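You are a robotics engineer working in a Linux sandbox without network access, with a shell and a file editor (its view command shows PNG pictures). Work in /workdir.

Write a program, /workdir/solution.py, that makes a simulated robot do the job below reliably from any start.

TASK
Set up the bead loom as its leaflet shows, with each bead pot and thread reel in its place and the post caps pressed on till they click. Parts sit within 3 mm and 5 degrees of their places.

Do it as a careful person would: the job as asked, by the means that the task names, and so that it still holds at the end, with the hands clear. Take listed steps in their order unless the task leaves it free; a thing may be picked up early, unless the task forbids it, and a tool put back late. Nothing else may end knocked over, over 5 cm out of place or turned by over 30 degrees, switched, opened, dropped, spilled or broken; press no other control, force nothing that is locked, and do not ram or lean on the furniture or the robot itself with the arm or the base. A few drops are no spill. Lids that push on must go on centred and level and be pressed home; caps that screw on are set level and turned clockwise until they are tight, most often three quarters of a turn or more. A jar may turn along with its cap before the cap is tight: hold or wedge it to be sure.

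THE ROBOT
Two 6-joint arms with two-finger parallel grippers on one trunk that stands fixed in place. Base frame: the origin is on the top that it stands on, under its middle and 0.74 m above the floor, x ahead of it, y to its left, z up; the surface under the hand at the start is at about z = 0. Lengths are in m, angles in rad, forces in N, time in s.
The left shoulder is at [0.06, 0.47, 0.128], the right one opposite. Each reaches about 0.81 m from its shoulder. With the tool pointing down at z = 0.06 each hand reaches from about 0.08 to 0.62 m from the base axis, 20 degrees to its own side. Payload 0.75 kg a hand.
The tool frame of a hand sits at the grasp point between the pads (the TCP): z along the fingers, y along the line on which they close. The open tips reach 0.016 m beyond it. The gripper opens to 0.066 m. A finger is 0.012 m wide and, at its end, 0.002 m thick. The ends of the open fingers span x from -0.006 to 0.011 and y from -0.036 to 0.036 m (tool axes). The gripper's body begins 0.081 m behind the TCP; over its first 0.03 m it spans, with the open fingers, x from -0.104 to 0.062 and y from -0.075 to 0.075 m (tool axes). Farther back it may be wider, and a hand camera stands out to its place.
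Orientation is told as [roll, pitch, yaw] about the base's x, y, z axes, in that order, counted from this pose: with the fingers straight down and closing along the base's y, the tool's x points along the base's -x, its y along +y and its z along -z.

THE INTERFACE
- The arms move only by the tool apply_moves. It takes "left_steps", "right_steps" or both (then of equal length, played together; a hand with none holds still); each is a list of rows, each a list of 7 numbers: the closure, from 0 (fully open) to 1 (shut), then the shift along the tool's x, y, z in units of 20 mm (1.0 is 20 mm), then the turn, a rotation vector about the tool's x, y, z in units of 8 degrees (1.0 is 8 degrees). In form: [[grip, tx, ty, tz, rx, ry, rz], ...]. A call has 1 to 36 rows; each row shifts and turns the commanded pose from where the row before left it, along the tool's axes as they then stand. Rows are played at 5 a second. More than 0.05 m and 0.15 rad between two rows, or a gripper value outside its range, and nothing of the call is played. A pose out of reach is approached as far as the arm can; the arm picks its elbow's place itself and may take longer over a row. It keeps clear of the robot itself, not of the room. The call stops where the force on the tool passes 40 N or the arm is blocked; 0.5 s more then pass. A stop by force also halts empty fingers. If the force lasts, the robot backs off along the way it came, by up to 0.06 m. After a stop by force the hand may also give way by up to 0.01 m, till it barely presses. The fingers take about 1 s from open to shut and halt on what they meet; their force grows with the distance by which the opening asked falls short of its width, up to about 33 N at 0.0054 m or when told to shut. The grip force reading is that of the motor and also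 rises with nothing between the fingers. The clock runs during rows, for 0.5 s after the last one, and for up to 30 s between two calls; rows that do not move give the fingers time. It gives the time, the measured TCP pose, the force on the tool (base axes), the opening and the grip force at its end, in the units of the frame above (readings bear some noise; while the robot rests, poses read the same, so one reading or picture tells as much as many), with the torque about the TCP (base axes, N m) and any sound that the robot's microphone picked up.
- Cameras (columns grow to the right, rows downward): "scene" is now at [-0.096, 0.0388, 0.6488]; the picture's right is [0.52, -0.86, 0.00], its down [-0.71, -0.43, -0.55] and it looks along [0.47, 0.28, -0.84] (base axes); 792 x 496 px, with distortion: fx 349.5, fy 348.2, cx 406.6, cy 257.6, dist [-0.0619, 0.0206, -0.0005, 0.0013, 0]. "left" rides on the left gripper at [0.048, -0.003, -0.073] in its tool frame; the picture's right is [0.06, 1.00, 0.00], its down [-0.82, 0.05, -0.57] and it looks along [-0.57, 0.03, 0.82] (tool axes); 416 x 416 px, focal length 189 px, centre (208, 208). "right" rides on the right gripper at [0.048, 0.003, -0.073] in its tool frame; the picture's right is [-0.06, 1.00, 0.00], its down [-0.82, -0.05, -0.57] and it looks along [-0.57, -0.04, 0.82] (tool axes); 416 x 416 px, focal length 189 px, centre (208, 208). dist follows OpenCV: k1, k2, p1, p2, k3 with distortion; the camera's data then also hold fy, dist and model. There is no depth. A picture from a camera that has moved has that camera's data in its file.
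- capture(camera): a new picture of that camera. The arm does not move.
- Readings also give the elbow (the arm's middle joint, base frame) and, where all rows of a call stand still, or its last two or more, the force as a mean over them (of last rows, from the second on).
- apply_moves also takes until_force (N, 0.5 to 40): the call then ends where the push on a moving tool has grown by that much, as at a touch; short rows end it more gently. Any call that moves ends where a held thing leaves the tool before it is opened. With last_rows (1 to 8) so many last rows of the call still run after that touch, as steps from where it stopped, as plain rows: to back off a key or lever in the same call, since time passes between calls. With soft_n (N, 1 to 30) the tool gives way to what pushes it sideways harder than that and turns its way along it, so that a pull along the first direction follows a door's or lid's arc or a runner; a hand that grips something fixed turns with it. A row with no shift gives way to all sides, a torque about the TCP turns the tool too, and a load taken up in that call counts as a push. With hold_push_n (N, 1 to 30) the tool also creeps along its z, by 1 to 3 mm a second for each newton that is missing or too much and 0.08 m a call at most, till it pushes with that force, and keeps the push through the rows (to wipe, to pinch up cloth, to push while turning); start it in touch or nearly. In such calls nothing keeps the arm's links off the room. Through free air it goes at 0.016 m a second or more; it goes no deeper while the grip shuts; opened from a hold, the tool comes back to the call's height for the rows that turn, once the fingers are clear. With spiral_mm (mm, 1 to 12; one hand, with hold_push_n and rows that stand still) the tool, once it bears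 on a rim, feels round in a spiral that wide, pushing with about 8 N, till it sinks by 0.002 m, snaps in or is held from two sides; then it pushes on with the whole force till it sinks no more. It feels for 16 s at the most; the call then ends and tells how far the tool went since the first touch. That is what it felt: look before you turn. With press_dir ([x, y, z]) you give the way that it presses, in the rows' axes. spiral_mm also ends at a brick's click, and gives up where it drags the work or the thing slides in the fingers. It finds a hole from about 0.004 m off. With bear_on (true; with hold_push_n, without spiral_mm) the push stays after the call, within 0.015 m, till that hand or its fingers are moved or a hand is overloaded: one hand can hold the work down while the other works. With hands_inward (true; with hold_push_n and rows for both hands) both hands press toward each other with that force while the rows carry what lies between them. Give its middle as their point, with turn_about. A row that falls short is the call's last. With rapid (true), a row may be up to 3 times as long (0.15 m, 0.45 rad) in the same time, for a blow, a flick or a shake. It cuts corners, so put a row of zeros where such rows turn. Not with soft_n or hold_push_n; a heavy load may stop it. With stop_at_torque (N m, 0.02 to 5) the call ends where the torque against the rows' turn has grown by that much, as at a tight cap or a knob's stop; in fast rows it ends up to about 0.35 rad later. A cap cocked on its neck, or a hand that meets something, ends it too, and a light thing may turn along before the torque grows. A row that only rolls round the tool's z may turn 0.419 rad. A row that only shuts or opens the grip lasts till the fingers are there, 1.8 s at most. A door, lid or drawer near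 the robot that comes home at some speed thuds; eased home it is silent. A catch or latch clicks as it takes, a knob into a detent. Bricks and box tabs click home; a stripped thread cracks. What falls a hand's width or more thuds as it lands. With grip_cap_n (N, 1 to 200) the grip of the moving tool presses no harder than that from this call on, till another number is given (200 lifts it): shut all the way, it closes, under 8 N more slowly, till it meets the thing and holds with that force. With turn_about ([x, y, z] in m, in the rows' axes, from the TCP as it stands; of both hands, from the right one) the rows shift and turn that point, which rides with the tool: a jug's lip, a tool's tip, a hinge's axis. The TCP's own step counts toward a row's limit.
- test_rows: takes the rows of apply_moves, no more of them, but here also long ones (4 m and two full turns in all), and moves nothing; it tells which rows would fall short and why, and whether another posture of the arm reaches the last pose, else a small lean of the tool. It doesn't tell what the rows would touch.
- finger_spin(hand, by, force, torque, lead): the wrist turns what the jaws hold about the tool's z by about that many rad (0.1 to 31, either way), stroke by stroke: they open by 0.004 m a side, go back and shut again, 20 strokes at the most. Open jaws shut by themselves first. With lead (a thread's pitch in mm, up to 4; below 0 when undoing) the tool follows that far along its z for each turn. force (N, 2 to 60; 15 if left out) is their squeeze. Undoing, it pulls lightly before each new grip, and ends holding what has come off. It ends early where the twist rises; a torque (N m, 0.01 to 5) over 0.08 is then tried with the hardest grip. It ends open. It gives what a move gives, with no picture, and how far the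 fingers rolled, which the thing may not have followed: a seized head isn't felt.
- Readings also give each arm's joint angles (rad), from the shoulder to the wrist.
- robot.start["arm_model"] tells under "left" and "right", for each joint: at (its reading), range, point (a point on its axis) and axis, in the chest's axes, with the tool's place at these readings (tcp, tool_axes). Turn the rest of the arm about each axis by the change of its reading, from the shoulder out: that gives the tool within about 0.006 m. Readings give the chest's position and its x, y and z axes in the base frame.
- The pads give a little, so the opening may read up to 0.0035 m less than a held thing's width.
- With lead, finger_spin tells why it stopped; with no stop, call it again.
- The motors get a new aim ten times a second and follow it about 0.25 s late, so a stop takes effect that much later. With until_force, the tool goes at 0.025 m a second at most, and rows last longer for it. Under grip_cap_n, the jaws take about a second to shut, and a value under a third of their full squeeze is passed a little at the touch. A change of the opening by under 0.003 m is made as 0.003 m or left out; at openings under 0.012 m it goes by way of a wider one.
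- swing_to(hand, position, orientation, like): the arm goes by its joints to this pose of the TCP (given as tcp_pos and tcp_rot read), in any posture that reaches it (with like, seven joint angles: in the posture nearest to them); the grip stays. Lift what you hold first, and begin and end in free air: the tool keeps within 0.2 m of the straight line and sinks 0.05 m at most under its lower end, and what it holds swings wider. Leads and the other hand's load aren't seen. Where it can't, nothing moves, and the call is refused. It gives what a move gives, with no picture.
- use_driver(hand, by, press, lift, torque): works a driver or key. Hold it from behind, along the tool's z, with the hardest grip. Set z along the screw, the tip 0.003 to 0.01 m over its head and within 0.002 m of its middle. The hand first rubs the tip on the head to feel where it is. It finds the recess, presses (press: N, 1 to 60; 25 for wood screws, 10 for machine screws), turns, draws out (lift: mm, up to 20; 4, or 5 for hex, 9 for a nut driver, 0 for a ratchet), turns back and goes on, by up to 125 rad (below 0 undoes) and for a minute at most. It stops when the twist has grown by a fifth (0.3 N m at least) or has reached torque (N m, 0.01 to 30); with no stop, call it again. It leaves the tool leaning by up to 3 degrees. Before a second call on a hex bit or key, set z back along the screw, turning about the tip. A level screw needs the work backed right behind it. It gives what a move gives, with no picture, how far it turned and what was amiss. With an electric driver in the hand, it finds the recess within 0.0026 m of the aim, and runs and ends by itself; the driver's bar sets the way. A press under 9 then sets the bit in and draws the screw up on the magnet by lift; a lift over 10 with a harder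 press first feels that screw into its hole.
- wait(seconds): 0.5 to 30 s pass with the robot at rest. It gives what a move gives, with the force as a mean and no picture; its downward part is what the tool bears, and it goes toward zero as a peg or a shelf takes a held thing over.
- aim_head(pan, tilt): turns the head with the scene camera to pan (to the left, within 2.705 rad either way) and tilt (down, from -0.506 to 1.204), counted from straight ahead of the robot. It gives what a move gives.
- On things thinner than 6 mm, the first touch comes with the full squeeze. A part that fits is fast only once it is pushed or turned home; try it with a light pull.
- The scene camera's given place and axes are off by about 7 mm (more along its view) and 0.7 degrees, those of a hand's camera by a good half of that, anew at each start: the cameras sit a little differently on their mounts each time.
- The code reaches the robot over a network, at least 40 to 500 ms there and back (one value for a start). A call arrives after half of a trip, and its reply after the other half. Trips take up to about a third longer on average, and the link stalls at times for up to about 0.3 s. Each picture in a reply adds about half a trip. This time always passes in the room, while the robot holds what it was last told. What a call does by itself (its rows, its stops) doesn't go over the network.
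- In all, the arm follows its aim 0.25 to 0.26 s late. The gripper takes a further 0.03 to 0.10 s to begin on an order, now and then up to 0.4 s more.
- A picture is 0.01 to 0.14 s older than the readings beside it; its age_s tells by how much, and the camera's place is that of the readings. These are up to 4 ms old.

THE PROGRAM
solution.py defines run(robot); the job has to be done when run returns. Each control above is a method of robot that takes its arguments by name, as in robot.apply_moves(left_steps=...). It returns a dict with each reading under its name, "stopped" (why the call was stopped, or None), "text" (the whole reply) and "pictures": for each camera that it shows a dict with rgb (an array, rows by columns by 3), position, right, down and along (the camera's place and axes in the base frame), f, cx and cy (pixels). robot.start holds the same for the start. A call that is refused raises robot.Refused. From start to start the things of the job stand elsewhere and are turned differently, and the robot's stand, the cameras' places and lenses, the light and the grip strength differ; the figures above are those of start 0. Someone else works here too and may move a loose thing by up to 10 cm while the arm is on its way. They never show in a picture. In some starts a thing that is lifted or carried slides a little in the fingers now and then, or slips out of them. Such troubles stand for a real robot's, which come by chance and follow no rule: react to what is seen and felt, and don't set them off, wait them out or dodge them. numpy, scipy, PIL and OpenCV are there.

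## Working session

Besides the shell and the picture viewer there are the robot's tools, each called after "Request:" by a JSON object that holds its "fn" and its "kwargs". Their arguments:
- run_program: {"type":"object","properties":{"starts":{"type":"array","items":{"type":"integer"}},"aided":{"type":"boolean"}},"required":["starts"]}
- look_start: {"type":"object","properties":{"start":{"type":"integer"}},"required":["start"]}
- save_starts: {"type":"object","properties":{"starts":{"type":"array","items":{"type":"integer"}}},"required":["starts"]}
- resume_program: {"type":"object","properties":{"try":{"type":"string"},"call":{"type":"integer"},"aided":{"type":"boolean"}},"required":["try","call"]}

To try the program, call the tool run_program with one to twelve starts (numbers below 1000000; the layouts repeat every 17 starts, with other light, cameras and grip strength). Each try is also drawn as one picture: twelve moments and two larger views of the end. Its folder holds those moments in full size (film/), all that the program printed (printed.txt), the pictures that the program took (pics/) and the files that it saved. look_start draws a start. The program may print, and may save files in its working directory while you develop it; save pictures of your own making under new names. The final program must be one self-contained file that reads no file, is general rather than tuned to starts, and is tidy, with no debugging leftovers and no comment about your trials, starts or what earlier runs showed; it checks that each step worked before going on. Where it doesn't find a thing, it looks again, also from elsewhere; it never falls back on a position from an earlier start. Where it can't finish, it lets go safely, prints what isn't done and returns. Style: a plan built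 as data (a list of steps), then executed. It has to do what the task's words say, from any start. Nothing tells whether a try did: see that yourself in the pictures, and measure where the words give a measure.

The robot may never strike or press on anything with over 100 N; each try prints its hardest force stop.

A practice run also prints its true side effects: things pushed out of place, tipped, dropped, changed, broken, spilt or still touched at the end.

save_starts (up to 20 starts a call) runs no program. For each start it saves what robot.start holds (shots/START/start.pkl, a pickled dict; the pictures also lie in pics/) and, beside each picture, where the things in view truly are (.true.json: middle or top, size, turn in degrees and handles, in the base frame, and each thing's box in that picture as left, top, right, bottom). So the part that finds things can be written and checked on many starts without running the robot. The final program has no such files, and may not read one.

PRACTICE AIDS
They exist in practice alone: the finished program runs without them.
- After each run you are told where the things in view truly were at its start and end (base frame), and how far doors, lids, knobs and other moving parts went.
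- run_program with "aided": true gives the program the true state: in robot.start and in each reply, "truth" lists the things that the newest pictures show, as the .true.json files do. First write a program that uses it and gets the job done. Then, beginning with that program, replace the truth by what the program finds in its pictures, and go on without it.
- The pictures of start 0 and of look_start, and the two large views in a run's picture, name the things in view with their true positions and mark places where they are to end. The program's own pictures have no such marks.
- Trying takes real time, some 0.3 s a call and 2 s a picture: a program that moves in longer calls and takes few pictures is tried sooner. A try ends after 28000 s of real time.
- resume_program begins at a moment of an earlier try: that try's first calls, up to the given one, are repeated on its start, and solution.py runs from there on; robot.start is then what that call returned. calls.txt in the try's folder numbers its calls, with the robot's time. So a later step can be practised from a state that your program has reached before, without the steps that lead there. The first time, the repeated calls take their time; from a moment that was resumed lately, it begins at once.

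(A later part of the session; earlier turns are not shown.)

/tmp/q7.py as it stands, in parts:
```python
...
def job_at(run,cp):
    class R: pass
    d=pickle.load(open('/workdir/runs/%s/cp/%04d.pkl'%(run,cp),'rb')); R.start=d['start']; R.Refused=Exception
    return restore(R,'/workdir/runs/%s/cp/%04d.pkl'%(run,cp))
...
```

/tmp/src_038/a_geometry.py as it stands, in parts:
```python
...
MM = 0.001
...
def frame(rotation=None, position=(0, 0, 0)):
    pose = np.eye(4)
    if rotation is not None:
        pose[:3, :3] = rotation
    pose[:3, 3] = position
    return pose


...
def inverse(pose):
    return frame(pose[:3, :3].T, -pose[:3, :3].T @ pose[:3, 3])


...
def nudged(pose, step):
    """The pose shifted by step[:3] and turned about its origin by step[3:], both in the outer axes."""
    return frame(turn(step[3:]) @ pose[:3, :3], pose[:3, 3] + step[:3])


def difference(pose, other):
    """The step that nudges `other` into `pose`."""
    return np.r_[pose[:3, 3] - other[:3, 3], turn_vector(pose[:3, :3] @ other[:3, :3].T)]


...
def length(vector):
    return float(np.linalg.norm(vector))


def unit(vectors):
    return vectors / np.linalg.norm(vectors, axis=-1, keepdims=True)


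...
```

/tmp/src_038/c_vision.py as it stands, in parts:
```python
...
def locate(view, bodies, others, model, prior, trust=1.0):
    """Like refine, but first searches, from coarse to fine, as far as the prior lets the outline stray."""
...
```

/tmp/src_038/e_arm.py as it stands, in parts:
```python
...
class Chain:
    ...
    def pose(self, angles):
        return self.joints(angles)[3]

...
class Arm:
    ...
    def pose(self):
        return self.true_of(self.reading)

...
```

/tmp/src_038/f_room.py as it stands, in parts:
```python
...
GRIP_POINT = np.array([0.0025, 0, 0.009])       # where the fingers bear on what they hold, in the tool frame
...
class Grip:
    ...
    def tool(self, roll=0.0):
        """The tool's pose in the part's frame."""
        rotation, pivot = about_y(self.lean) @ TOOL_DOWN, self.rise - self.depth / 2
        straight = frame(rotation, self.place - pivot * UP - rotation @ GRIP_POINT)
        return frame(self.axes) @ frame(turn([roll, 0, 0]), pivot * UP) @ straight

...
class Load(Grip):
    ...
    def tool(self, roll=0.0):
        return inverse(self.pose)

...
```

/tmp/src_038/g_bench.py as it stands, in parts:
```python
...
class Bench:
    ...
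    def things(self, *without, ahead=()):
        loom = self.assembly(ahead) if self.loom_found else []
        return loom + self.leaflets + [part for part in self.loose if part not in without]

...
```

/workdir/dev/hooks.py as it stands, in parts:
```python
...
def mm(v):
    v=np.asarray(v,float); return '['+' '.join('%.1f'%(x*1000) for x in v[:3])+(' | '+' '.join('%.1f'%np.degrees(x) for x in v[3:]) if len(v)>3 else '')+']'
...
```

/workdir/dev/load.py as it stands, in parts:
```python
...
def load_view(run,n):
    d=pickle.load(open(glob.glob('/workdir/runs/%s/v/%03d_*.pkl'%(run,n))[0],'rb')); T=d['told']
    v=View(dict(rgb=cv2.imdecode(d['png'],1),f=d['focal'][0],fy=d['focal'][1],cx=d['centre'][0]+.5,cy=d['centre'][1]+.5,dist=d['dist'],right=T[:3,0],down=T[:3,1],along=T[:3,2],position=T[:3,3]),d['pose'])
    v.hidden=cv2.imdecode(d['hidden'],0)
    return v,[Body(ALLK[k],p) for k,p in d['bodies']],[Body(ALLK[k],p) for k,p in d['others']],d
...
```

View /workdir/tmp/a.png

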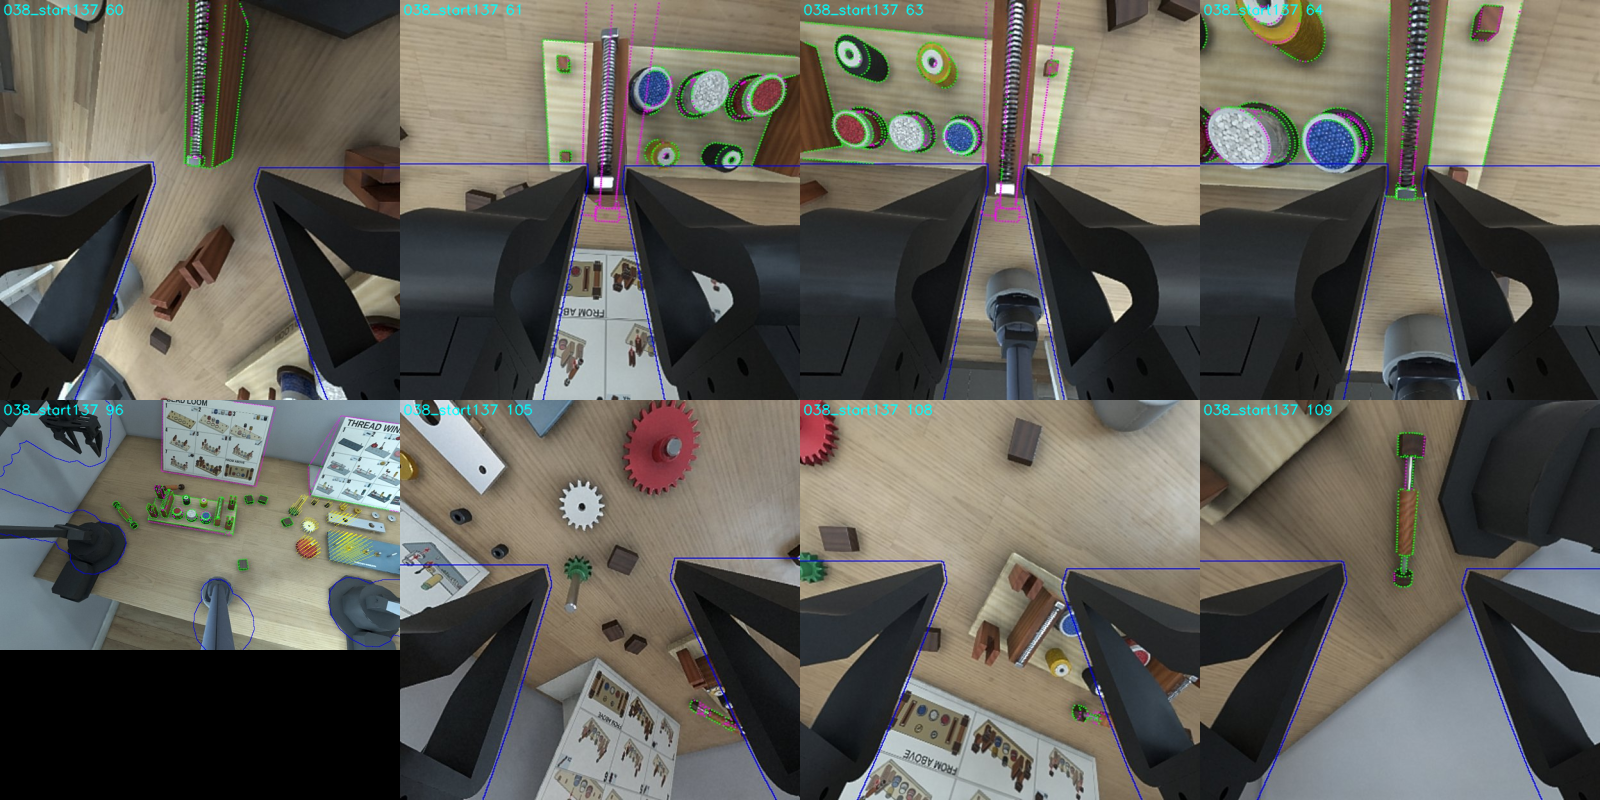

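```bash
cd /workdir; grep -n "def locate" -B1 -A22 src/c_vision.py; grep -n "def log_view" -A16 dev/hooks.py; ls runs/038_start137/cp | tr '\n' ' '; echo; grep -h "held first" runs/03[038]_start*/log.txt runs/029*/log.txt | awk '{print $6, $0}' | sed 's/^[^ ]* //' | awk '{for(i=1;i<=NF;i++) if($i=="best") print $(i+1)}' | sort -n | awk '{a[NR]=$1} END{print NR, a[1],a[2],a[3],a[4],a[5],a[6],a[7],a[8],a[9],a[10],a[12],a[15],a[20],a[30],a[50],a[100]}'; grep "held first" runs/03[038]_start*/log.txt runs/029*/log.txt | awk '{for(i=1;i<=NF;i++) if($i=="best" && $(i+1)<0.36) print}' | cut -c1-160
```

```text
275-
276:def locate(view, bodies, others, model, prior, trust=1.0):
277-    """Like refine, but first searches, from coarse to fine, as far as the prior lets the outline stray."""
278-    prior = np.diag(np.square(prior)) if np.ndim(prior) == 1 else prior
279-    root, values = np.linalg.cholesky(prior), np.zeros(len(prior))
280-    place_all(view, bodies, model, values)
281-    outline = Outline(view, bodies, others, 6.0)
282-    if len(outline.points) < len(prior):
283-        return refine(view, bodies, others, model, values, prior, trust=trust)
284-    pixels = outline.pixels(*model(values))
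285-    slope = np.stack([(outline.pixels(*model(1e-3 * way)) - pixels).ravel() / 1e-3 for way in root.T], 1)
286-    _, sizes, ways = np.linalg.svd(slope / np.sqrt(len(pixels)), full_matrices=False)
287-    reach, per_pixel = 2.7 * sizes, ways @ root.T / np.maximum(sizes, 1e-6)[:, None]
288-    while reach.max() > 3.5:
289-        step = 2.0
290-        while np.prod(2 * np.round(reach / step) + 1) > 5000:
291-            step *= 1.1
292-        moves = lattice(0 * reach, **{f"v{k}": (half, step) for k, half in enumerate(reach)})
293-        trials = values + moves @ per_pixel
294-        scores = search(view, bodies, others, model, trials, round(step / 2), max(4.0, step))
295-        values = trials[(scores - 0.004 * (np.linalg.solve(root, trials.T) ** 2).sum(0)).argmax()]
296-        reach = np.minimum(reach, 1.2 * step)
297-    return refine(view, bodies, others, model, values, prior, (4, 3, 2, 1.5), trust=trust)
298-
52:def log_view(tag,view,bodies,others,text):
53-    if _LOG['robot'] is None: return
54-    name=_save(tag,view,bodies,others,_overlay(view,bodies,others,1.5))
55-    log(name,text,'; '.join(_truth_error(b) for b in bodies[:1]+[b for b in bodies[1:2] if b.kind is LOOM]))
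56-def log_survey(bench,view,wanted):
57-    if _LOG['robot'] is None: return
58-    im=_overlay(view,bench.things(),[],1.5)
59-    for k in bench.clutter.blocks: cv2.line(im,*[tuple(np.int32(1.5*view.project(k.pose[:3,3]+a*k.half[2]*UP)).tolist()) for a in BOTH],(255,255,0))
60-    log(_save('survey',view,bench.things(),[],im),'missing',[k.name for k in wanted],'leaflets',len(bench.leaflets),'merits',' '.join('%s:%.2f'%(p.kind.shape,getattr(p,'merit',0)) for p in bench.loose[-4:]),'cpu %.0f'%_time.process_time())
61-    if _LOG['truth']: log('   ','; '.join(_truth_error(b) for b in bench.things()[:1]+bench.loose[:3]))
62-def log_move(step,m,load=None):
63-    if isinstance(m,Drag): log('==',step,'DRAG',m.pick.arm.side,mm(m.pick.part[:3,3]),mm(m.pull))
64-    elif not m.pick.arm or not m.put.arm: log('==',step,'NO WAY',mm(m.part.at))
65-    elif load: log('-- put','RELAY at %s'%mm(m.put.part[:3,3]) if m.onward else 'final','cost %.1f'%m.put.cost)
66-    else: log('==',step,m.part.kind.name if m.part.kind is not step.kind else '','ASKEW' if m.part.askew else '','RELAY to %s'%mm(m.put.part[:3,3]) if m.onward else 'final',m.pick.arm.side,'from',mm(m.part.at),'width %.0f'%(1000*m.pick.grip.width),'place',mm(m.pick.grip.place),'tilt %.0f>%.0f'%(np.degrees(lean_of(m.pick.part)),np.degrees(lean_of(m.put.part))),'lean %.0f roll %.2f cost %.1f %.1f %.1f'%(np.degrees(m.pick.grip.lean),m.pick.roll,m.pick.cost,m.put.cost,m.onward),'cpu %.0f'%_time.process_time())
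67-def truth_near(pose):
68-    T=[t for t in _LOG.get('now') or [] if length(np.array(t['centre'])-pose[:3,3])<0.02]
0031.pkl 0038.pkl 0049.pkl 0062.pkl 0073.pkl 0086.pkl 0098.pkl 0112.pkl 0124.pkl 0133.pkl 0146.pkl 0159.pkl 0170.pkl 0183.pkl 0194.pkl 0206.pkl 0223.pkl 0232.pkl 0244.pkl 0257.pkl 0268.pkl 0277.pkl 0291.pkl 0303.pkl 0316.pkl 0327.pkl 0340.pkl 0351.pkl 0364.pkl 0376.pkl 0385.pkl 0397.pkl 0410.pkl 0422.pkl 0433.pkl 0478.pkl 0511.pkl 0524.pkl 0541.pkl 0550.pkl 0562.pkl 0575.pkl 0586.pkl 0595.pkl 0607.pkl 0620.pkl 0636.pkl 0642.pkl 0651.pkl 0662.pkl 0674.pkl 0682.pkl 0694.pkl 0703.pkl 0715.pkl 0727.pkl 0735.pkl 0747.pkl 0759.pkl 0768.pkl 0781.pkl 0794.pkl 
1209 0.06 0.14 0.21 0.26 0.31 0.35 0.35 0.41 0.42 0.43 0.46 0.47 0.50 0.51 0.54 0.59
runs/030_start111/log.txt:1029 c594 held first 0.04 best 0.14 change [0.2 -0.2 -7.5 | 0.0 -16.6 -0.1]
runs/030_start113/log.txt: 134 c71 held first 0.31 best 0.31 change [0.7 0.0 0.4 | 0.0 -0.1 -0.0]
runs/033_start120/log.txt: 123 c65 held first 0.35 best 0.35 change [-0.3 0.0 -0.3 | 0.0 0.0 -0.0]
runs/033_start120/log.txt: 128 c69 held first 0.34 best 0.35 change [-0.1 0.0 0.1 | 0.0 0.1 -0.0]
runs/038_start137/log.txt: 474 c270 held first 0.01 best 0.06 change [-2.6 -1.2 5.2 | -0.3 0.4 -1.0]
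runs/038_start137/log.txt: 498 c280 held first 0.18 best 0.21 change [-1.6 -0.5 19.9 | -0.1 -2.3 -0.3]
runs/038_start138/log.txt: 927 c529 held first 0.04 best 0.26 change [4.8 -0.0 6.7 | -0.0 -7.4 0.0]
```

```bash
cd /workdir; grep -n -B12 -A14 "held first 0.04 best 0.26" runs/038_start138/log.txt | cut -c1-190; cat > /tmp/q10.py <<'E'
exec(open('/tmp/q7.py').read().split("if __name__")[0])
import time
def test(run,cp,n):
    job=job_at(run,cp); b=job.bench; load=b.load
    view,bodies,others,d=load_view(run,n)
    body=bodies[0]; tool=body.pose@inverse(load.pose)
    camera,pivot,others=view.pose,frame(None,GRIP_POINT),b.things()
    def fit_from(start, spread):
        def in_hand(values):
            return pivot @ nudged(np.eye(4), start + values) @ inverse(pivot) @ load.pose
        fit = locate(view, [load.body(tool)], others, lambda values: (camera, [tool @ in_hand(values)]), spread, 0.15)
        slide = length((start + fit.values) * [100, 0, 100, 0, 8, 0])
        return fit.support[0] - 0.06 * np.sqrt(slide), in_hand(fit.values), fit.support[0], fit.seen[0]
    down=unit(tool[2, :3] * [-1, 0, -1]); res=[]; t=time.time()
    for drop in np.arange(-4,32,5)*MM:
      for tw in np.arange(-3,4)*0.12:
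        s,p,sup,seen=fit_from(np.r_[drop * down, 0, tw, 0], [0.002, 0.0004, 0.002, 0.01, 0.04, 0.01])
        res.append((s,round(drop*1000),round(tw,2),mm(difference(p,load.pose)),round(sup,2),round(seen)))
    print(run,n,'down',down.round(2),round(time.time()-t,1),'depth',load.depth)
    for r in sorted(res,reverse=True)[:5]: print('  ',r)
test('038_start137',268,61); test('038_start137',277,63)
E
python3 /tmp/q10.py
```

```text
426- 879 c507 pressed 16 [0.9 -0.9 1.4 | -0.3 -0.5 0.1] [-1.1, 1.8, 11.6] ['snap'] 
427- 882 c509 == cap at 145, -46 mm   final right from [536.0 -228.3 8.0] width 30 place [0.0 0.0 2.5] tilt 0>0 lean 12 roll 0.00 cost 2.2 2.2 0.0 cpu 55
428- 890 c513 106_spot merit 0.85 support 0.93 moved [-0.5 0.9 1.7 | 0.0 -0.0 -0.1] 
429- 894 c516 107_spot merit 0.89 support 0.99 moved [0.1 1.1 -0.8 | -0.0 -0.0 0.2] 
430- 896 c517 == cap at 145, -46 mm   RELAY to [415.0 -125.0 8.0] right from [535.6 -226.2 8.9] width 40 place [0.0 0.0 2.5] tilt 0>0 lean -24 roll 0.00 cost 6.6 6.5 3.7 cpu 63
431- 909 c519 108_spot merit 0.90 support 0.97 moved [-1.3 -1.9 -0.9 | 0.0 -0.0 0.1] 
432- 912 c522 109_spot merit 0.84 support 0.92 moved [0.6 1.0 -1.4 | -0.0 0.0 -0.0] 
433- 914 c523   creep [-1.1 -2.4 0.6 | -0.2 0.3 -0.3] bias [0.0 0.0 0.0 | 0.0 0.0 0.0]
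434- 916 c524   creep [-0.6 -0.1 1.1 | -0.0 0.1 0.1] bias [0.9 1.9 -0.5 | 0.2 -0.3 0.2]
435- 918 c525   creep [1.5 0.2 -0.9 | 0.1 -0.0 -0.0] bias [1.3 2.1 -1.4 | 0.2 -0.3 0.1]
436- 919 c526 gripped width 33.4 off [3.1 1.0 -0.2 | 0.1 -0.4 -0.0]
437- 922 c527 -- put RELAY at [415.0 -175.0 8.0] cost 0.8
438: 927 c529 held first 0.04 best 0.26 change [4.8 -0.0 6.7 | -0.0 -7.4 0.0]
439- 927 c529 110_held  
440- 932 c531   creep [-1.4 -0.2 0.5 | 0.2 0.3 -0.3] bias [0.0 0.0 0.0 | 0.0 0.0 0.0]
441- 934 c532   creep [-0.3 -0.1 0.6 | -0.0 0.4 0.0] bias [1.2 0.1 -0.4 | -0.2 -0.2 0.2]
442- 937 c534 stood [-0.4 -0.9 -0.1 | -0.3 -0.2 0.1]
443- 940 c536 == cap at 145, -46 mm   final right from [414.6 -175.9 8.0] width 34 place [0.0 0.0 2.5] tilt 0>0 lean 12 roll 0.00 cost 0.4 0.9 0.0 cpu 64
444- 948 c539 111_spot merit 0.94 support 1.00 moved [-4.6 8.9 1.8 | 0.0 0.0 -3.0] 
445- 951 c542 112_spot merit 0.93 support 0.99 moved [-0.2 -0.2 -0.6 | 0.0 0.0 0.2] 
446- 953 c543   creep [-1.0 1.1 0.6 | 0.1 0.2 -0.1] bias [0.0 0.0 0.0 | 0.0 0.0 0.0]
447- 955 c544   creep [-0.7 -0.1 0.6 | 0.1 -0.0 -0.1] bias [0.8 -0.9 -0.5 | -0.1 -0.2 0.1]
448- 956 c545   creep [-0.4 0.2 1.3 | -0.0 -0.2 0.0] bias [1.4 -0.8 -1.0 | -0.2 -0.2 0.1]
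449- 958 c546 gripped width 33.1 off [-0.4 -1.2 0.0 | -0.3 -0.1 0.2]
450- 960 c547 -- put final cost 0.8
451- 965 c549 held first 0.69 best 0.72 change [-2.0 -0.0 -0.1 | -0.0 -0.4 0.0]
452- 965 c549 113_loom seen 0.7427276124363127 [np.float64(0.74)] ; 
038_start137 61 down [-0.21 -0.    0.98] 3.6 depth 0.029699999999999997
   (np.float64(0.32866185122304603), 26, np.float64(-0.36), '[-15.2 -0.9 36.2 | -0.1 -20.2 -0.8]', np.float64(0.45), 888)
   (np.float64(0.30317640030016246), 21, np.float64(-0.36), '[-13.8 -1.1 32.6 | -0.1 -21.1 -0.9]', np.float64(0.42), 882)
   (np.float64(0.3002147412392844), 31, np.float64(-0.24), '[-12.5 -0.9 38.5 | -0.1 -13.9 -0.9]', np.float64(0.42), 904)
   (np.float64(0.2713852862177527), 26, np.float64(-0.24), '[-10.9 -1.1 34.4 | -0.2 -14.4 -0.9]', np.float64(0.38), 863)
   (np.float64(0.24233722760798443), 31, np.float64(-0.12), '[-8.3 -1.0 35.7 | -0.2 -7.6 -0.8]', np.float64(0.35), 824)
038_start137 63 down [-0.2  -0.    0.98] 3.5 depth 0.029699999999999997
   (np.float64(0.5903848810348158), 21, np.float64(-0.24), '[-9.7 0.2 27.2 | -0.1 -13.0 0.1]', np.float64(0.69), 846)
   (np.float64(0.5620280878083579), 21, np.float64(-0.12), '[-6.7 -0.2 26.0 | 0.1 -8.0 -0.3]', np.float64(0.66), 839)
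   (np.float64(0.5542620217749311), 21, np.float64(-0.36), '[-12.1 0.3 27.6 | -0.1 -17.7 0.3]', np.float64(0.66), 872)
   (np.float64(0.550985023556086), 16, np.float64(-0.36), '[-12.0 0.3 25.9 | -0.2 -19.4 0.3]', np.float64(0.66), 878)
   (np.float64(0.5382545290436032), 16, np.float64(-0.24), '[-8.9 -0.1 24.7 | -0.0 -14.1 -0.0]', np.float64(0.64), 884)
```

```bash
cd /workdir; for f in $(grep -l "place \[-\?36.0" runs/0{21,22,23,24,27,29,30,33,34,36,38}_start*/log.txt); do echo "## $f"; grep -A32 "place \[-\?36.0" $f | awk 'NR==1{print; next} /==/{if(NR>6) exit} /held first|spiral|SETBACK|check|put /{print}' | cut -c1-150; done | head -150
```

```text
## runs/022_start51/log.txt
 324 c204 == comb at 102, 0 mm   final left from [302.1 414.5 30.0] width 22 place [36.0 0.0 7.0] tilt 0>0 lean 0 roll 0.00 cost 2.1 1.7 0.0 cpu 29
 341 c215 -- put final cost 1.7
 345 c217 held first 0.71 best 0.71 change [0.3 0.5 -0.4 | 0.1 -0.0 0.2]
 350 c221 held first 0.70 best 0.71 change [0.7 0.0 -0.2 | 0.1 -2.3 -0.0]
 359 c228 062_check comb at 102, 0 mm support 0.84 off [0.5 -0.4 1.0 | 0.2 0.1 0.0] comb err [2.6 -2.5 1.0] -0.5
## runs/022_start52/log.txt
 570 c290 == comb at 102, 0 mm   final left from [44.7 307.9 30.0] width 22 place [36.0 0.0 7.0] tilt 0>0 lean 12 roll -0.44 cost 8.9 1.8 0.0 cpu 44
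 588 c300 SETBACK the fingers have not closed on the comb as they should
## runs/023_start63/log.txt
 296 c177 == comb at 102, 0 mm   final left from [215.5 484.4 30.0] width 22 place [36.0 0.0 7.0] tilt 0>0 lean 12 roll 0.00 cost 1.8 2.0 0.0 cpu 18
 314 c188 -- put final cost 1.9
 319 c190 held first 0.65 best 0.66 change [-0.1 -0.1 1.2 | 0.0 -0.2 -0.2]
 324 c194 held first 0.63 best 0.63 change [0.1 0.0 -0.1 | 0.0 -0.0 -0.0]
 346 c198 spiral [-3.9 2.7 -0.7 | -0.5 -0.4 -0.4] comb [0.267, 0.032, 0.049] yaw 89 z [0.019, 0.079] [6.3, -8.8, 11.4] [[-0.0033, 0.0029, -0.0006]]
 350 c201 052_check comb at 102, 0 mm support 0.79 off [-0.5 0.0 0.4 | 0.1 -0.4 -0.5] comb err [-0.6 -2.1 0.4] -0.2
## runs/023_start69/log.txt
 419 c268 == comb at 102, 0 mm   final left from [47.0 309.1 30.0] width 22 place [36.0 0.0 7.0] tilt 0>0 lean 12 roll -0.44 cost 8.9 1.8 0.0 cpu 38
 436 c279 -- put final cost 1.8
 440 c281 held first 0.64 best 0.64 change [1.3 0.1 -3.5 | 0.1 0.3 -0.1]
 445 c285 held first 0.65 best 0.65 change [0.1 0.0 -0.1 | 0.0 0.0 -0.0]
 454 c292 077_check comb at 102, 0 mm support 0.70 off [0.3 -0.2 0.8 | -0.1 0.1 -0.0] comb err [0.3 1.8 0.8] 0.7
## runs/024_start73/log.txt
 261 c168 == comb at 102, 0 mm   RELAY to [290.0 -200.0 30.0] left from [183.4 413.4 30.0] width 22 place [-36.0 0.0 7.0] tilt 0>0 lean -48 roll 0.44 
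 285 c182 -- put RELAY at [315.0 -150.0 30.0] cost 2.6
 292 c184 held first 0.37 best 0.53 change [-0.3 -0.2 -2.8 | 0.1 0.2 -0.1]
## runs/027_start80/log.txt
 325 c171 == comb at 102, 0 mm   final left from [214.2 482.2 30.0] width 22 place [36.0 0.0 7.0] tilt 0>0 lean 12 roll 0.00 cost 1.9 2.0 0.0 cpu 20
 344 c182 -- put final cost 2.0
 349 c184 held first 0.66 best 0.66 change [-1.0 0.3 0.3 | -0.1 -1.9 0.3]
 356 c188 held first 0.61 best 0.61 change [0.0 0.0 0.2 | 0.0 0.1 -0.0]
 367 c195 050_check comb at 102, 0 mm support 0.77 off [0.2 -0.0 0.7 | -0.1 0.2 -0.2] comb err [-1.0 -1.2 0.7] -0.6
## runs/029_start103/log.txt
 329 c193 == comb at 102, 0 mm   final left from [46.2 310.8 30.0] width 22 place [36.0 0.0 7.0] tilt 0>0 lean 12 roll -0.44 cost 8.9 1.8 0.0 cpu 18
 347 c204 -- put final cost 1.8
 351 c206 held first 0.60 best 0.62 change [1.6 -0.1 -2.8 | 0.0 -0.5 -0.1]
 357 c210 held first 0.56 best 0.56 change [0.0 -0.0 -0.1 | -0.0 -0.0 0.0]
 366 c217 053_check comb at 102, 0 mm support 0.84 off [0.2 -0.1 0.6 | -0.0 0.1 0.0] 
## runs/029_start107/log.txt
 349 c175 == comb at 102, 0 mm   RELAY to [315.0 -150.0 30.0] left from [180.0 414.3 30.0] width 22 place [-36.0 0.0 7.0] tilt 0>0 lean -36 roll 0.22 
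 378 c189 -- put RELAY at [315.0 -150.0 30.0] cost 2.6
 386 c191 held first 0.59 best 0.62 change [-0.7 -0.2 -1.8 | 0.1 0.3 0.0]
## runs/030_start114/log.txt
 352 c183 == comb at 102, 0 mm   final left from [215.4 485.5 30.0] width 22 place [36.0 0.0 7.0] tilt 0>0 lean 12 roll 0.00 cost 1.9 2.2 0.0 cpu 22
 371 c194 SETBACK the left arm stopped: stopped in row 7 (left hand): the held thing left the tool; the commanded pose is now the measured one
## runs/033_start120/log.txt
 338 c220 == comb at 102, 0 mm   final left from [42.8 309.2 30.0] width 22 place [36.0 0.0 7.0] tilt 0>0 lean 12 roll -0.44 cost 8.9 1.8 0.0 cpu 28
 352 c230 SETBACK the fingers have not closed on the comb as they should
## runs/034_start124/log.txt
 269 c175 == comb at 102, 0 mm   RELAY to [315.0 -150.0 30.0] left from [182.5 413.7 30.0] width 22 place [-36.0 0.0 7.0] tilt 0>0 lean -36 roll 0.22 
 292 c189 -- put RELAY at [315.0 -150.0 30.0] cost 2.6
 300 c191 held first 0.23 best 0.43 change [8.1 0.1 8.8 | 0.0 2.0 -0.0]
## runs/034_start131/log.txt
 395 c186 == comb at 102, 0 mm   final left from [215.8 482.9 30.0] width 22 place [36.0 0.0 7.0] tilt 0>0 lean 12 roll 0.00 cost 1.8 1.9 0.0 cpu 22
 416 c197 -- put final cost 1.9
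 421 c199 held first 0.68 best 0.68 change [-0.2 -0.2 0.8 | -0.1 0.0 -0.2]
 427 c203 held first 0.63 best 0.64 change [0.1 0.0 -0.1 | -0.0 0.2 -0.0]
 439 c210 048_check comb at 102, 0 mm support 0.79 off [0.0 -0.3 0.5 | -0.1 0.1 -0.3] comb err [-1.0 -2.3 0.5] -0.7
## runs/038_start137/log.txt
 450 c257 == comb at 102, 0 mm   final left from [46.4 308.8 30.0] width 22 place [36.0 0.0 7.0] tilt 0>0 lean 12 roll -0.44 cost 8.9 1.8 0.0 cpu 60
 469 c268 -- put final cost 1.8
 474 c270 held first 0.01 best 0.06 change [-2.6 -1.2 5.2 | -0.3 0.4 -1.0]
 478 c272 SETBACK the left hand has come down on something
 486 c277 -- put final cost 3.0
 498 c280 held first 0.18 best 0.21 change [-1.6 -0.5 19.9 | -0.1 -2.3 -0.3]
 504 c284 held first 0.13 best 0.56 change [-1.8 0.0 17.8 | -0.1 -0.9 0.1]
 526 c288 spiral [1.3 -1.4 1.6 | -0.5 -1.1 -0.0]  [4.1, -2.3, 14.9] [[-0.0001, -0.0005, -0.0016]]
 529 c291 066_check comb at 102, 0 mm support 0.80 off [-0.3 -0.2 0.8 | -0.3 0.1 0.2] 
## runs/038_start141/log.txt
 335 c178 == comb at 102, 0 mm   RELAY to [315.0 -150.0 30.0] left from [182.7 414.3 30.0] width 22 place [-36.0 0.0 7.0] tilt 0>0 lean -36 roll 0.44 
 359 c189 -- put RELAY at [315.0 -150.0 30.0] cost 2.6
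 367 c191 held first 0.54 best 0.61 change [-1.4 0.0 -1.9 | -0.0 -0.1 -0.0]
```

```bash
cd /workdir; cat src/h_moves.py
```

```text
# ---------------------------------------------------------------- choosing moves

RELAY_COST, TURN_COST = 2.5, 14.0


@dataclass
class Move:
    """A part taken up and put down with one grip."""
    part: Body
    pick: Hold
    put: Hold
    stop: np.ndarray = None     # the pose on the table in which it ends, if not in the part's place
    onward: float = 0.0         # the cost of what is then left to do

    @property
    def cost(self):
        return self.pick.cost + self.put.cost + self.onward


@dataclass
class Drag:
    """The loom slid along the table by a hold on one corner."""
    pick: Hold
    pull: np.ndarray

    def loom_after(self, loom, share):
        """The loom's x, y and yaw after a share of the pull; it trails behind the corner."""
        step, gyration = share * self.pull[:2] / 4, 0.012
        for count in range(4):
            lever = self.pick.part[:2, 3] + count * step - loom[:2]
            shift = (gyration * step + lever * (lever @ step)) / (gyration + lever @ lever)
            loom = loom + np.r_[shift, (lever[0] * shift[1] - lever[1] * shift[0]) / gyration]
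        return loom

    def tool_after(self, loom, share):
        return nudged(self.pick.tool, np.r_[share * self.pull, 0, 0, (self.loom_after(loom, share) - loom)[2]])


def steadied(put):
    """Adds to the cost of fitting a reel with a stretched arm, which shakes enough to wedge it on its pin."""
    if put.arm and put.grip.kind.shape == "reel":
        put.cost += 10 * max(1.4 - put.arm.chain.angles(put.tool)[2], 0)
    return put


class Planner:
    """Chooses the hand and the grip, and what has to be done first where no grip will do."""

    def __init__(self, bench):
        self.bench, self.failed = bench, []

    def hold(self, arm, grip, poses, obstacles, rolls=ROLLS[:1]):
        return best_hold(arm, grip, poses, obstacles, rolls, [hold.tool for hold in self.failed if hold.arm is arm])

    def holds(self, kind, pose, obstacles, picking=False):
        """The best hold for each arm and grip; the grips that only serve for picking up come last."""
        poses, grips = like_poses(kind, pose), Grip.all_for(kind, pose)
        grips += [other for grip in grips for other in grip.slanted() if picking]
        return (self.hold(arm, grip, poses, obstacles, grip.rolls if picking else ROLLS[:1])
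                for grip in grips for arm in self.bench.arms)

    def can_pick(self, part, *without, ahead=()):
        obstacles = self.bench.obstacles(part, *without, ahead=ahead)
        return any(hold.cost < TOUCH_COST for hold in self.holds(part.kind, part.pose, obstacles, True))

    def can_put(self, step, *without):
        obstacles = self.bench.obstacles(*without, ahead=self.bench.plan[:self.bench.plan.index(step)])
        return any(hold.cost < TOUCH_COST for hold in self.holds(step.kind, self.bench.goal(step), obstacles))

    def free_spots(self, part):
        """Spots on the table where the part could stand, the roomiest first."""
        obstacles = self.bench.obstacles(part)
        spots = np.mgrid[0.14:0.46:0.025, -0.2:0.5:0.025].reshape(2, -1).T
        room = np.array([obstacles.gaps(np.array([[x, y, 0.005], [x, y, 0.03]])).min() for x, y in spots])
        return [spots[number] for number in np.argsort(-room) if room[number] > part.kind.half[:2].min() + 0.016]

    def onward(self, pose, kind, puts, obstacles):
        """The cost of taking a part on from a pose on the table: to one of the puts, or a quarter turn upright."""
        poses, turns = like_poses(kind, pose), kind.turns_from(pose[2, :3])
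        if not turns:
            return min((put.cost + self.hold(put.arm, put.grip, poses, obstacles).cost for put in puts), default=np.inf)
        better = [rest for rest in kind.rests if kind.turns_from(rest[2]) < turns]
        grips = [grip for grip in Grip.all_for(kind, pose) if any(map(grip.suits, better))]
        return min(self.hold(arm, grip, [pose], obstacles).cost for grip in grips for arm in self.bench.arms)

    def relay(self, best, part, picks, puts, worst=np.inf):
        """A move cheaper than `best`, if any, that stands the part where another grip or the other hand takes it on."""
        bench, kind = self.bench, part.kind
        picks, puts = (sorted((hold for hold in holds if hold.arm), key=cost_of) for holds in (picks, puts))
        now, later, spots = bench.obstacles(part), bench.obstacles(part, ahead=bench.plan), self.free_spots(part)
        for rest in sorted(kind.rests, key=lambda rest: kind.turns_from(rest[2])):
            turns, suited = kind.turns_from(rest[2]), [pick for pick in picks if pick.grip.suits(rest)]
            yaws = np.arange(12 if abs(rest[2, 2]) < 0.5 else 1 if kind.round else 6) * np.pi / 6
            choices = list(itertools.product(spots, yaws)) if suited else []
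            righted = turns < kind.turns_from(part.pose[2, :3])
            for count, ((x, y), yaw) in enumerate(choices):
                pose, toll = kind.standing(x, y, yaw, rest), RELAY_COST + TURN_COST * turns
                least = toll + suited[0].cost + (puts[0].cost if puts else worst)
                if best.cost < least + 1 + 4 * (1 + turns) * count / len(choices):
                    break
                onward = toll + min(self.onward(pose, kind, puts[:5], later), TURN_COST - 2 if righted else worst)
                if onward + suited[0].cost < best.cost and bench.is_free(Body(kind, pose), part, 0.016):
                    for pick in itertools.takewhile(lambda pick: onward + pick.cost < best.cost, suited):
                        put = self.hold(pick.arm, pick.grip, like_poses(kind, pose), now)
                        best = cheapest([best, Move(part, pick, put, pose, onward)])
        return best

    def bring(self, part, step, direct=True):
        """The move that brings a loose part to the step's place, or to where it is easier to take from."""
        obstacles = self.bench.obstacles(part)
        picks = list(self.holds(part.kind, part.pose, obstacles, True))
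        puts = list(map(steadied, self.holds(part.kind, self.bench.goal(step), obstacles)))
        direct = direct and not part.askew
        best = cheapest(Move(part, pick, put if direct else Hold(np.inf)) for pick, put in zip(picks, puts))
        return best, picks, puts

    def step_for(self, kind):
        return next(step for step in self.bench.plan if step.kind is kind and step not in self.bench.done)

    def set_aside(self, part):
        move, picks, puts = self.bring(part, self.step_for(part.kind), direct=False)
        return self.relay(move, part, picks, puts)

    def first_move(self, step, parts):
        """What an empty hand should do for the step: mostly, to bring one of the parts."""
        bench, goal = self.bench, self.bench.goal(step)
        on_top = [part for part in bench.loose
                  if part.guessed and part.at[2] > goal[2, 3] + 0.01 and length(part.at - goal[:3, 3]) < 0.12]
        if on_top:
            return self.set_aside(max(on_top, key=lambda part: part.at[2]))
        parts = [part for part in parts if part.askew] or parts
        options = sorted((self.bring(part, step) for part in parts), key=lambda option: option[0].cost)
        best = options[0][0]
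        for move, picks, puts in options:
            best = self.relay(best, move.part, picks, puts)
        others = [part for part in bench.loose if part is not best.part]
        near_goal, near_part = ([part for part in others if length(part.at - spot) < 0.18]
                                for spot in (goal[:3, 3], best.part.at))
        if not self.can_put(step, best.part):
            in_the_way = [part for part in near_goal if self.can_put(step, best.part, part)]
            drag = not in_the_way and self.drag(step)
            if drag:
                return drag
        elif best.pick.cost > TOUCH_COST:
            in_the_way = [part for part in near_part if self.can_pick(best.part, part)]
        else:
            in_the_way = [part for part in near_goal if part.askew and overlap(part, bench.assembly()[0])
                          or not self.can_pick(part, *others, best.part, ahead=[step])]
        moves = (self.set_aside(part) for part in in_the_way)
        return next((move for move in moves if max(move.pick.cost, move.put.cost) < TOUCH_COST), best)

    def way_out(self, part, hold):
        """The sideways shift, mostly none, that takes a held part from under whatever overhangs it."""
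        obstacles, points, straight = self.bench.obstacles(part), part.filling(1), np.zeros(3)

        def is_clear(shift):
            rises = (points + shift + height * UP for height in np.arange(0.005, 0.09, 0.01))
            return hold.arm.margin(shifted(hold.tool, shift)) > 0 and min(map(min, map(obstacles.gaps, rises))) > 0.002

        def cost(shift):
            return obstacles.crowding(shifted(hold.tool, shift + 0.005 * UP), hold.grip.width) + 100 * length(shift)
        shifts = (reach * about_z(angle)[:, 0] for reach in (0.012, 0.024) for angle in np.arange(12) * np.pi / 6)
        if part.guessed or is_clear(straight):
            return straight
        return min(filter(is_clear, shifts), key=cost, default=straight)

    def next_move(self, step, arm):
        """Where the part in the hand should be put down."""
        bench, load, obstacles = self.bench, self.bench.load, self.bench.obstacles()
        direct = load.kind is step.kind and step not in bench.done and not load.askew
        goal = bench.goal(step if direct else self.step_for(load.kind))
        put = steadied(self.hold(arm, load, like_poses(load.kind, goal), obstacles)) if direct else Hold(np.inf)
        move = Move(load.body(arm.pose), Hold(0, arm, load), put)
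        puts = map(steadied, self.holds(load.kind, goal, obstacles))
        return self.relay(move, move.part, [move.pick], puts, worst=4 * TOUCH_COST)

    def poke(self, step):
        """The hold that presses most nearly straight on a placed part."""
        poses, obstacles = turns_of(self.bench.goal(step), np.pi / 10), self.bench.obstacles()
        return cheapest(self.hold(arm, Poke(step.kind, lean), poses, obstacles)
                        for arm in self.bench.arms for lean in LEANS)

    def drag(self, step):
        """The least drag that lets the hands get at all places that are left, if there is one."""
        bench, obstacles = self.bench, self.bench.obstacles()
        loom, drags = bench.calibration["loom"], []
        start, left = loom.copy(), [other for other in [step, *bench.plan] if other not in bench.done]
        for post in (post for post in bench.plan if post.part == "post"):
            kind = post.kind if post in bench.done else PEG
            pose = shifted(bench.goal(post), (kind.half - post.kind.half)[2] * UP)
            hold = cheapest(self.holds(kind, pose, obstacles))
            drags += [Drag(hold, reach * about_z(angle)[:, 0]) for reach in np.arange(0.02, 0.15, 0.015)
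                      for angle in np.arange(12) * np.pi / 6 if hold.cost < TOUCH_COST]

        def effort(drag):
            change = drag.loom_after(start, 1) - start
            return max(length(change[:2]) / 0.05, abs(change[2]) / 0.52) + drag.pick.cost / 30

        def will_do(drag):
            loom[:] = drag.loom_after(start, 0.85)
            return (drag.pick.arm.margin(drag.tool_after(start, 1)) > 0 and bench.has_room_for_loom()
                    and all(self.can_put(other, *bench.loose) for other in left))
        best = next(filter(will_do, sorted(drags, key=effort)), None)
        loom[:] = start
        return best


def path_through(arm, stations):
    """Tool poses a row apart that lead by the joints from station to station, never lower than the straight way."""
    chain, poses = arm.chain, []
    for start, end in zip(stations, stations[1:]):
        first, last = chain.angles(start), chain.angles(end)
        count = int(np.ceil(max(length(end[:3, 3] - start[:3, 3]) / 0.035, length(last - first) / 0.125, 1)))
        for share in np.arange(1, count + 1) / count:
            pose = chain.pose(first + share * (last - first))
            pose = shifted(pose, max(start[2, 3] + share * (end[2, 3] - start[2, 3]) - pose[2, 3], 0) * UP)
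            outward = about_z(chain.angles(pose)[0])[:, 0]
            pushed = (shifted(pose, out * outward) for out in np.arange(0, 0.15, 0.004))
            poses.append(next((pose for pose in pushed if chain.leftmost(chain.angles(pose)) < arm.wall), pose))
    return poses


def clear_path(arm, goal, obstacles, load=None):
    """A path to the goal that keeps the hand and its load clear of things."""
    chain, start = arm.chain, arm.target
    points = hand_points(round(arm.width / MM))[0]
    if load:
        points = np.vstack([points, *(carry(load.pose, solid.corners) for solid in load.kind.solids)])

    def clearance(poses):
        return min(obstacles.gaps(carry(pose, points)).min() for pose in poses)

    def drawn_in(pose, share):
        angles = chain.angles(pose)
        return chain.pose(angles + share * (np.r_[angles[0], -0.2, 1.7, 0, 1.6, angles[5]] - angles))
    enough, best = min(0.025, 0.9 * clearance([start, goal])), (-np.inf, None)
    for share in (0, 0.3, 0.6, 1):
        stations = [start, drawn_in(start, share), drawn_in(goal, share), goal] if share else [start, goal]
        path = path_through(arm, stations)
        best = max(best, (clearance(path), path), key=lambda option: option[0])
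        if best[0] >= enough:
            break
    return best[1]


def viewpoints(arm, spots, heights, obstacles, most):
    """Tool poses from which the hand's camera looks at one of the spots, in postures that differ as much as may be."""
    poses, taken = [], []
    for spot, height, yaw, lean in itertools.product(spots, heights, np.arange(-3, 3.1, 0.5), (-0.6, -0.3, 0, 0.3)):
        rotation = about_z(yaw) @ about_y(lean) @ TOOL_DOWN
        sight = rotation @ unit(np.array([-0.35, 0, 1]))
        pose = frame(rotation, spot + sight * (height - spot[2]) / sight[2])
        if arm.margin(pose) > 0.12 and abs(arm.chain.angles(pose)[5]) < 1.8 and obstacles.crowding(pose, WIDEST) == 0:
            poses.append(pose)
    angles = np.reshape([arm.chain.angles(pose) for pose in poses], (-1, 6)) * [2, 2, 2, 1, 1, 0.5]
    while len(taken) < min(most, len(poses)):
        apart = np.linalg.norm(angles[:, None] - (angles[taken] if taken else angles.mean(0)), axis=2).min(1)
        taken.append(apart.argmax() if taken else apart.argmin())
    return [poses[number] for number in taken]
```

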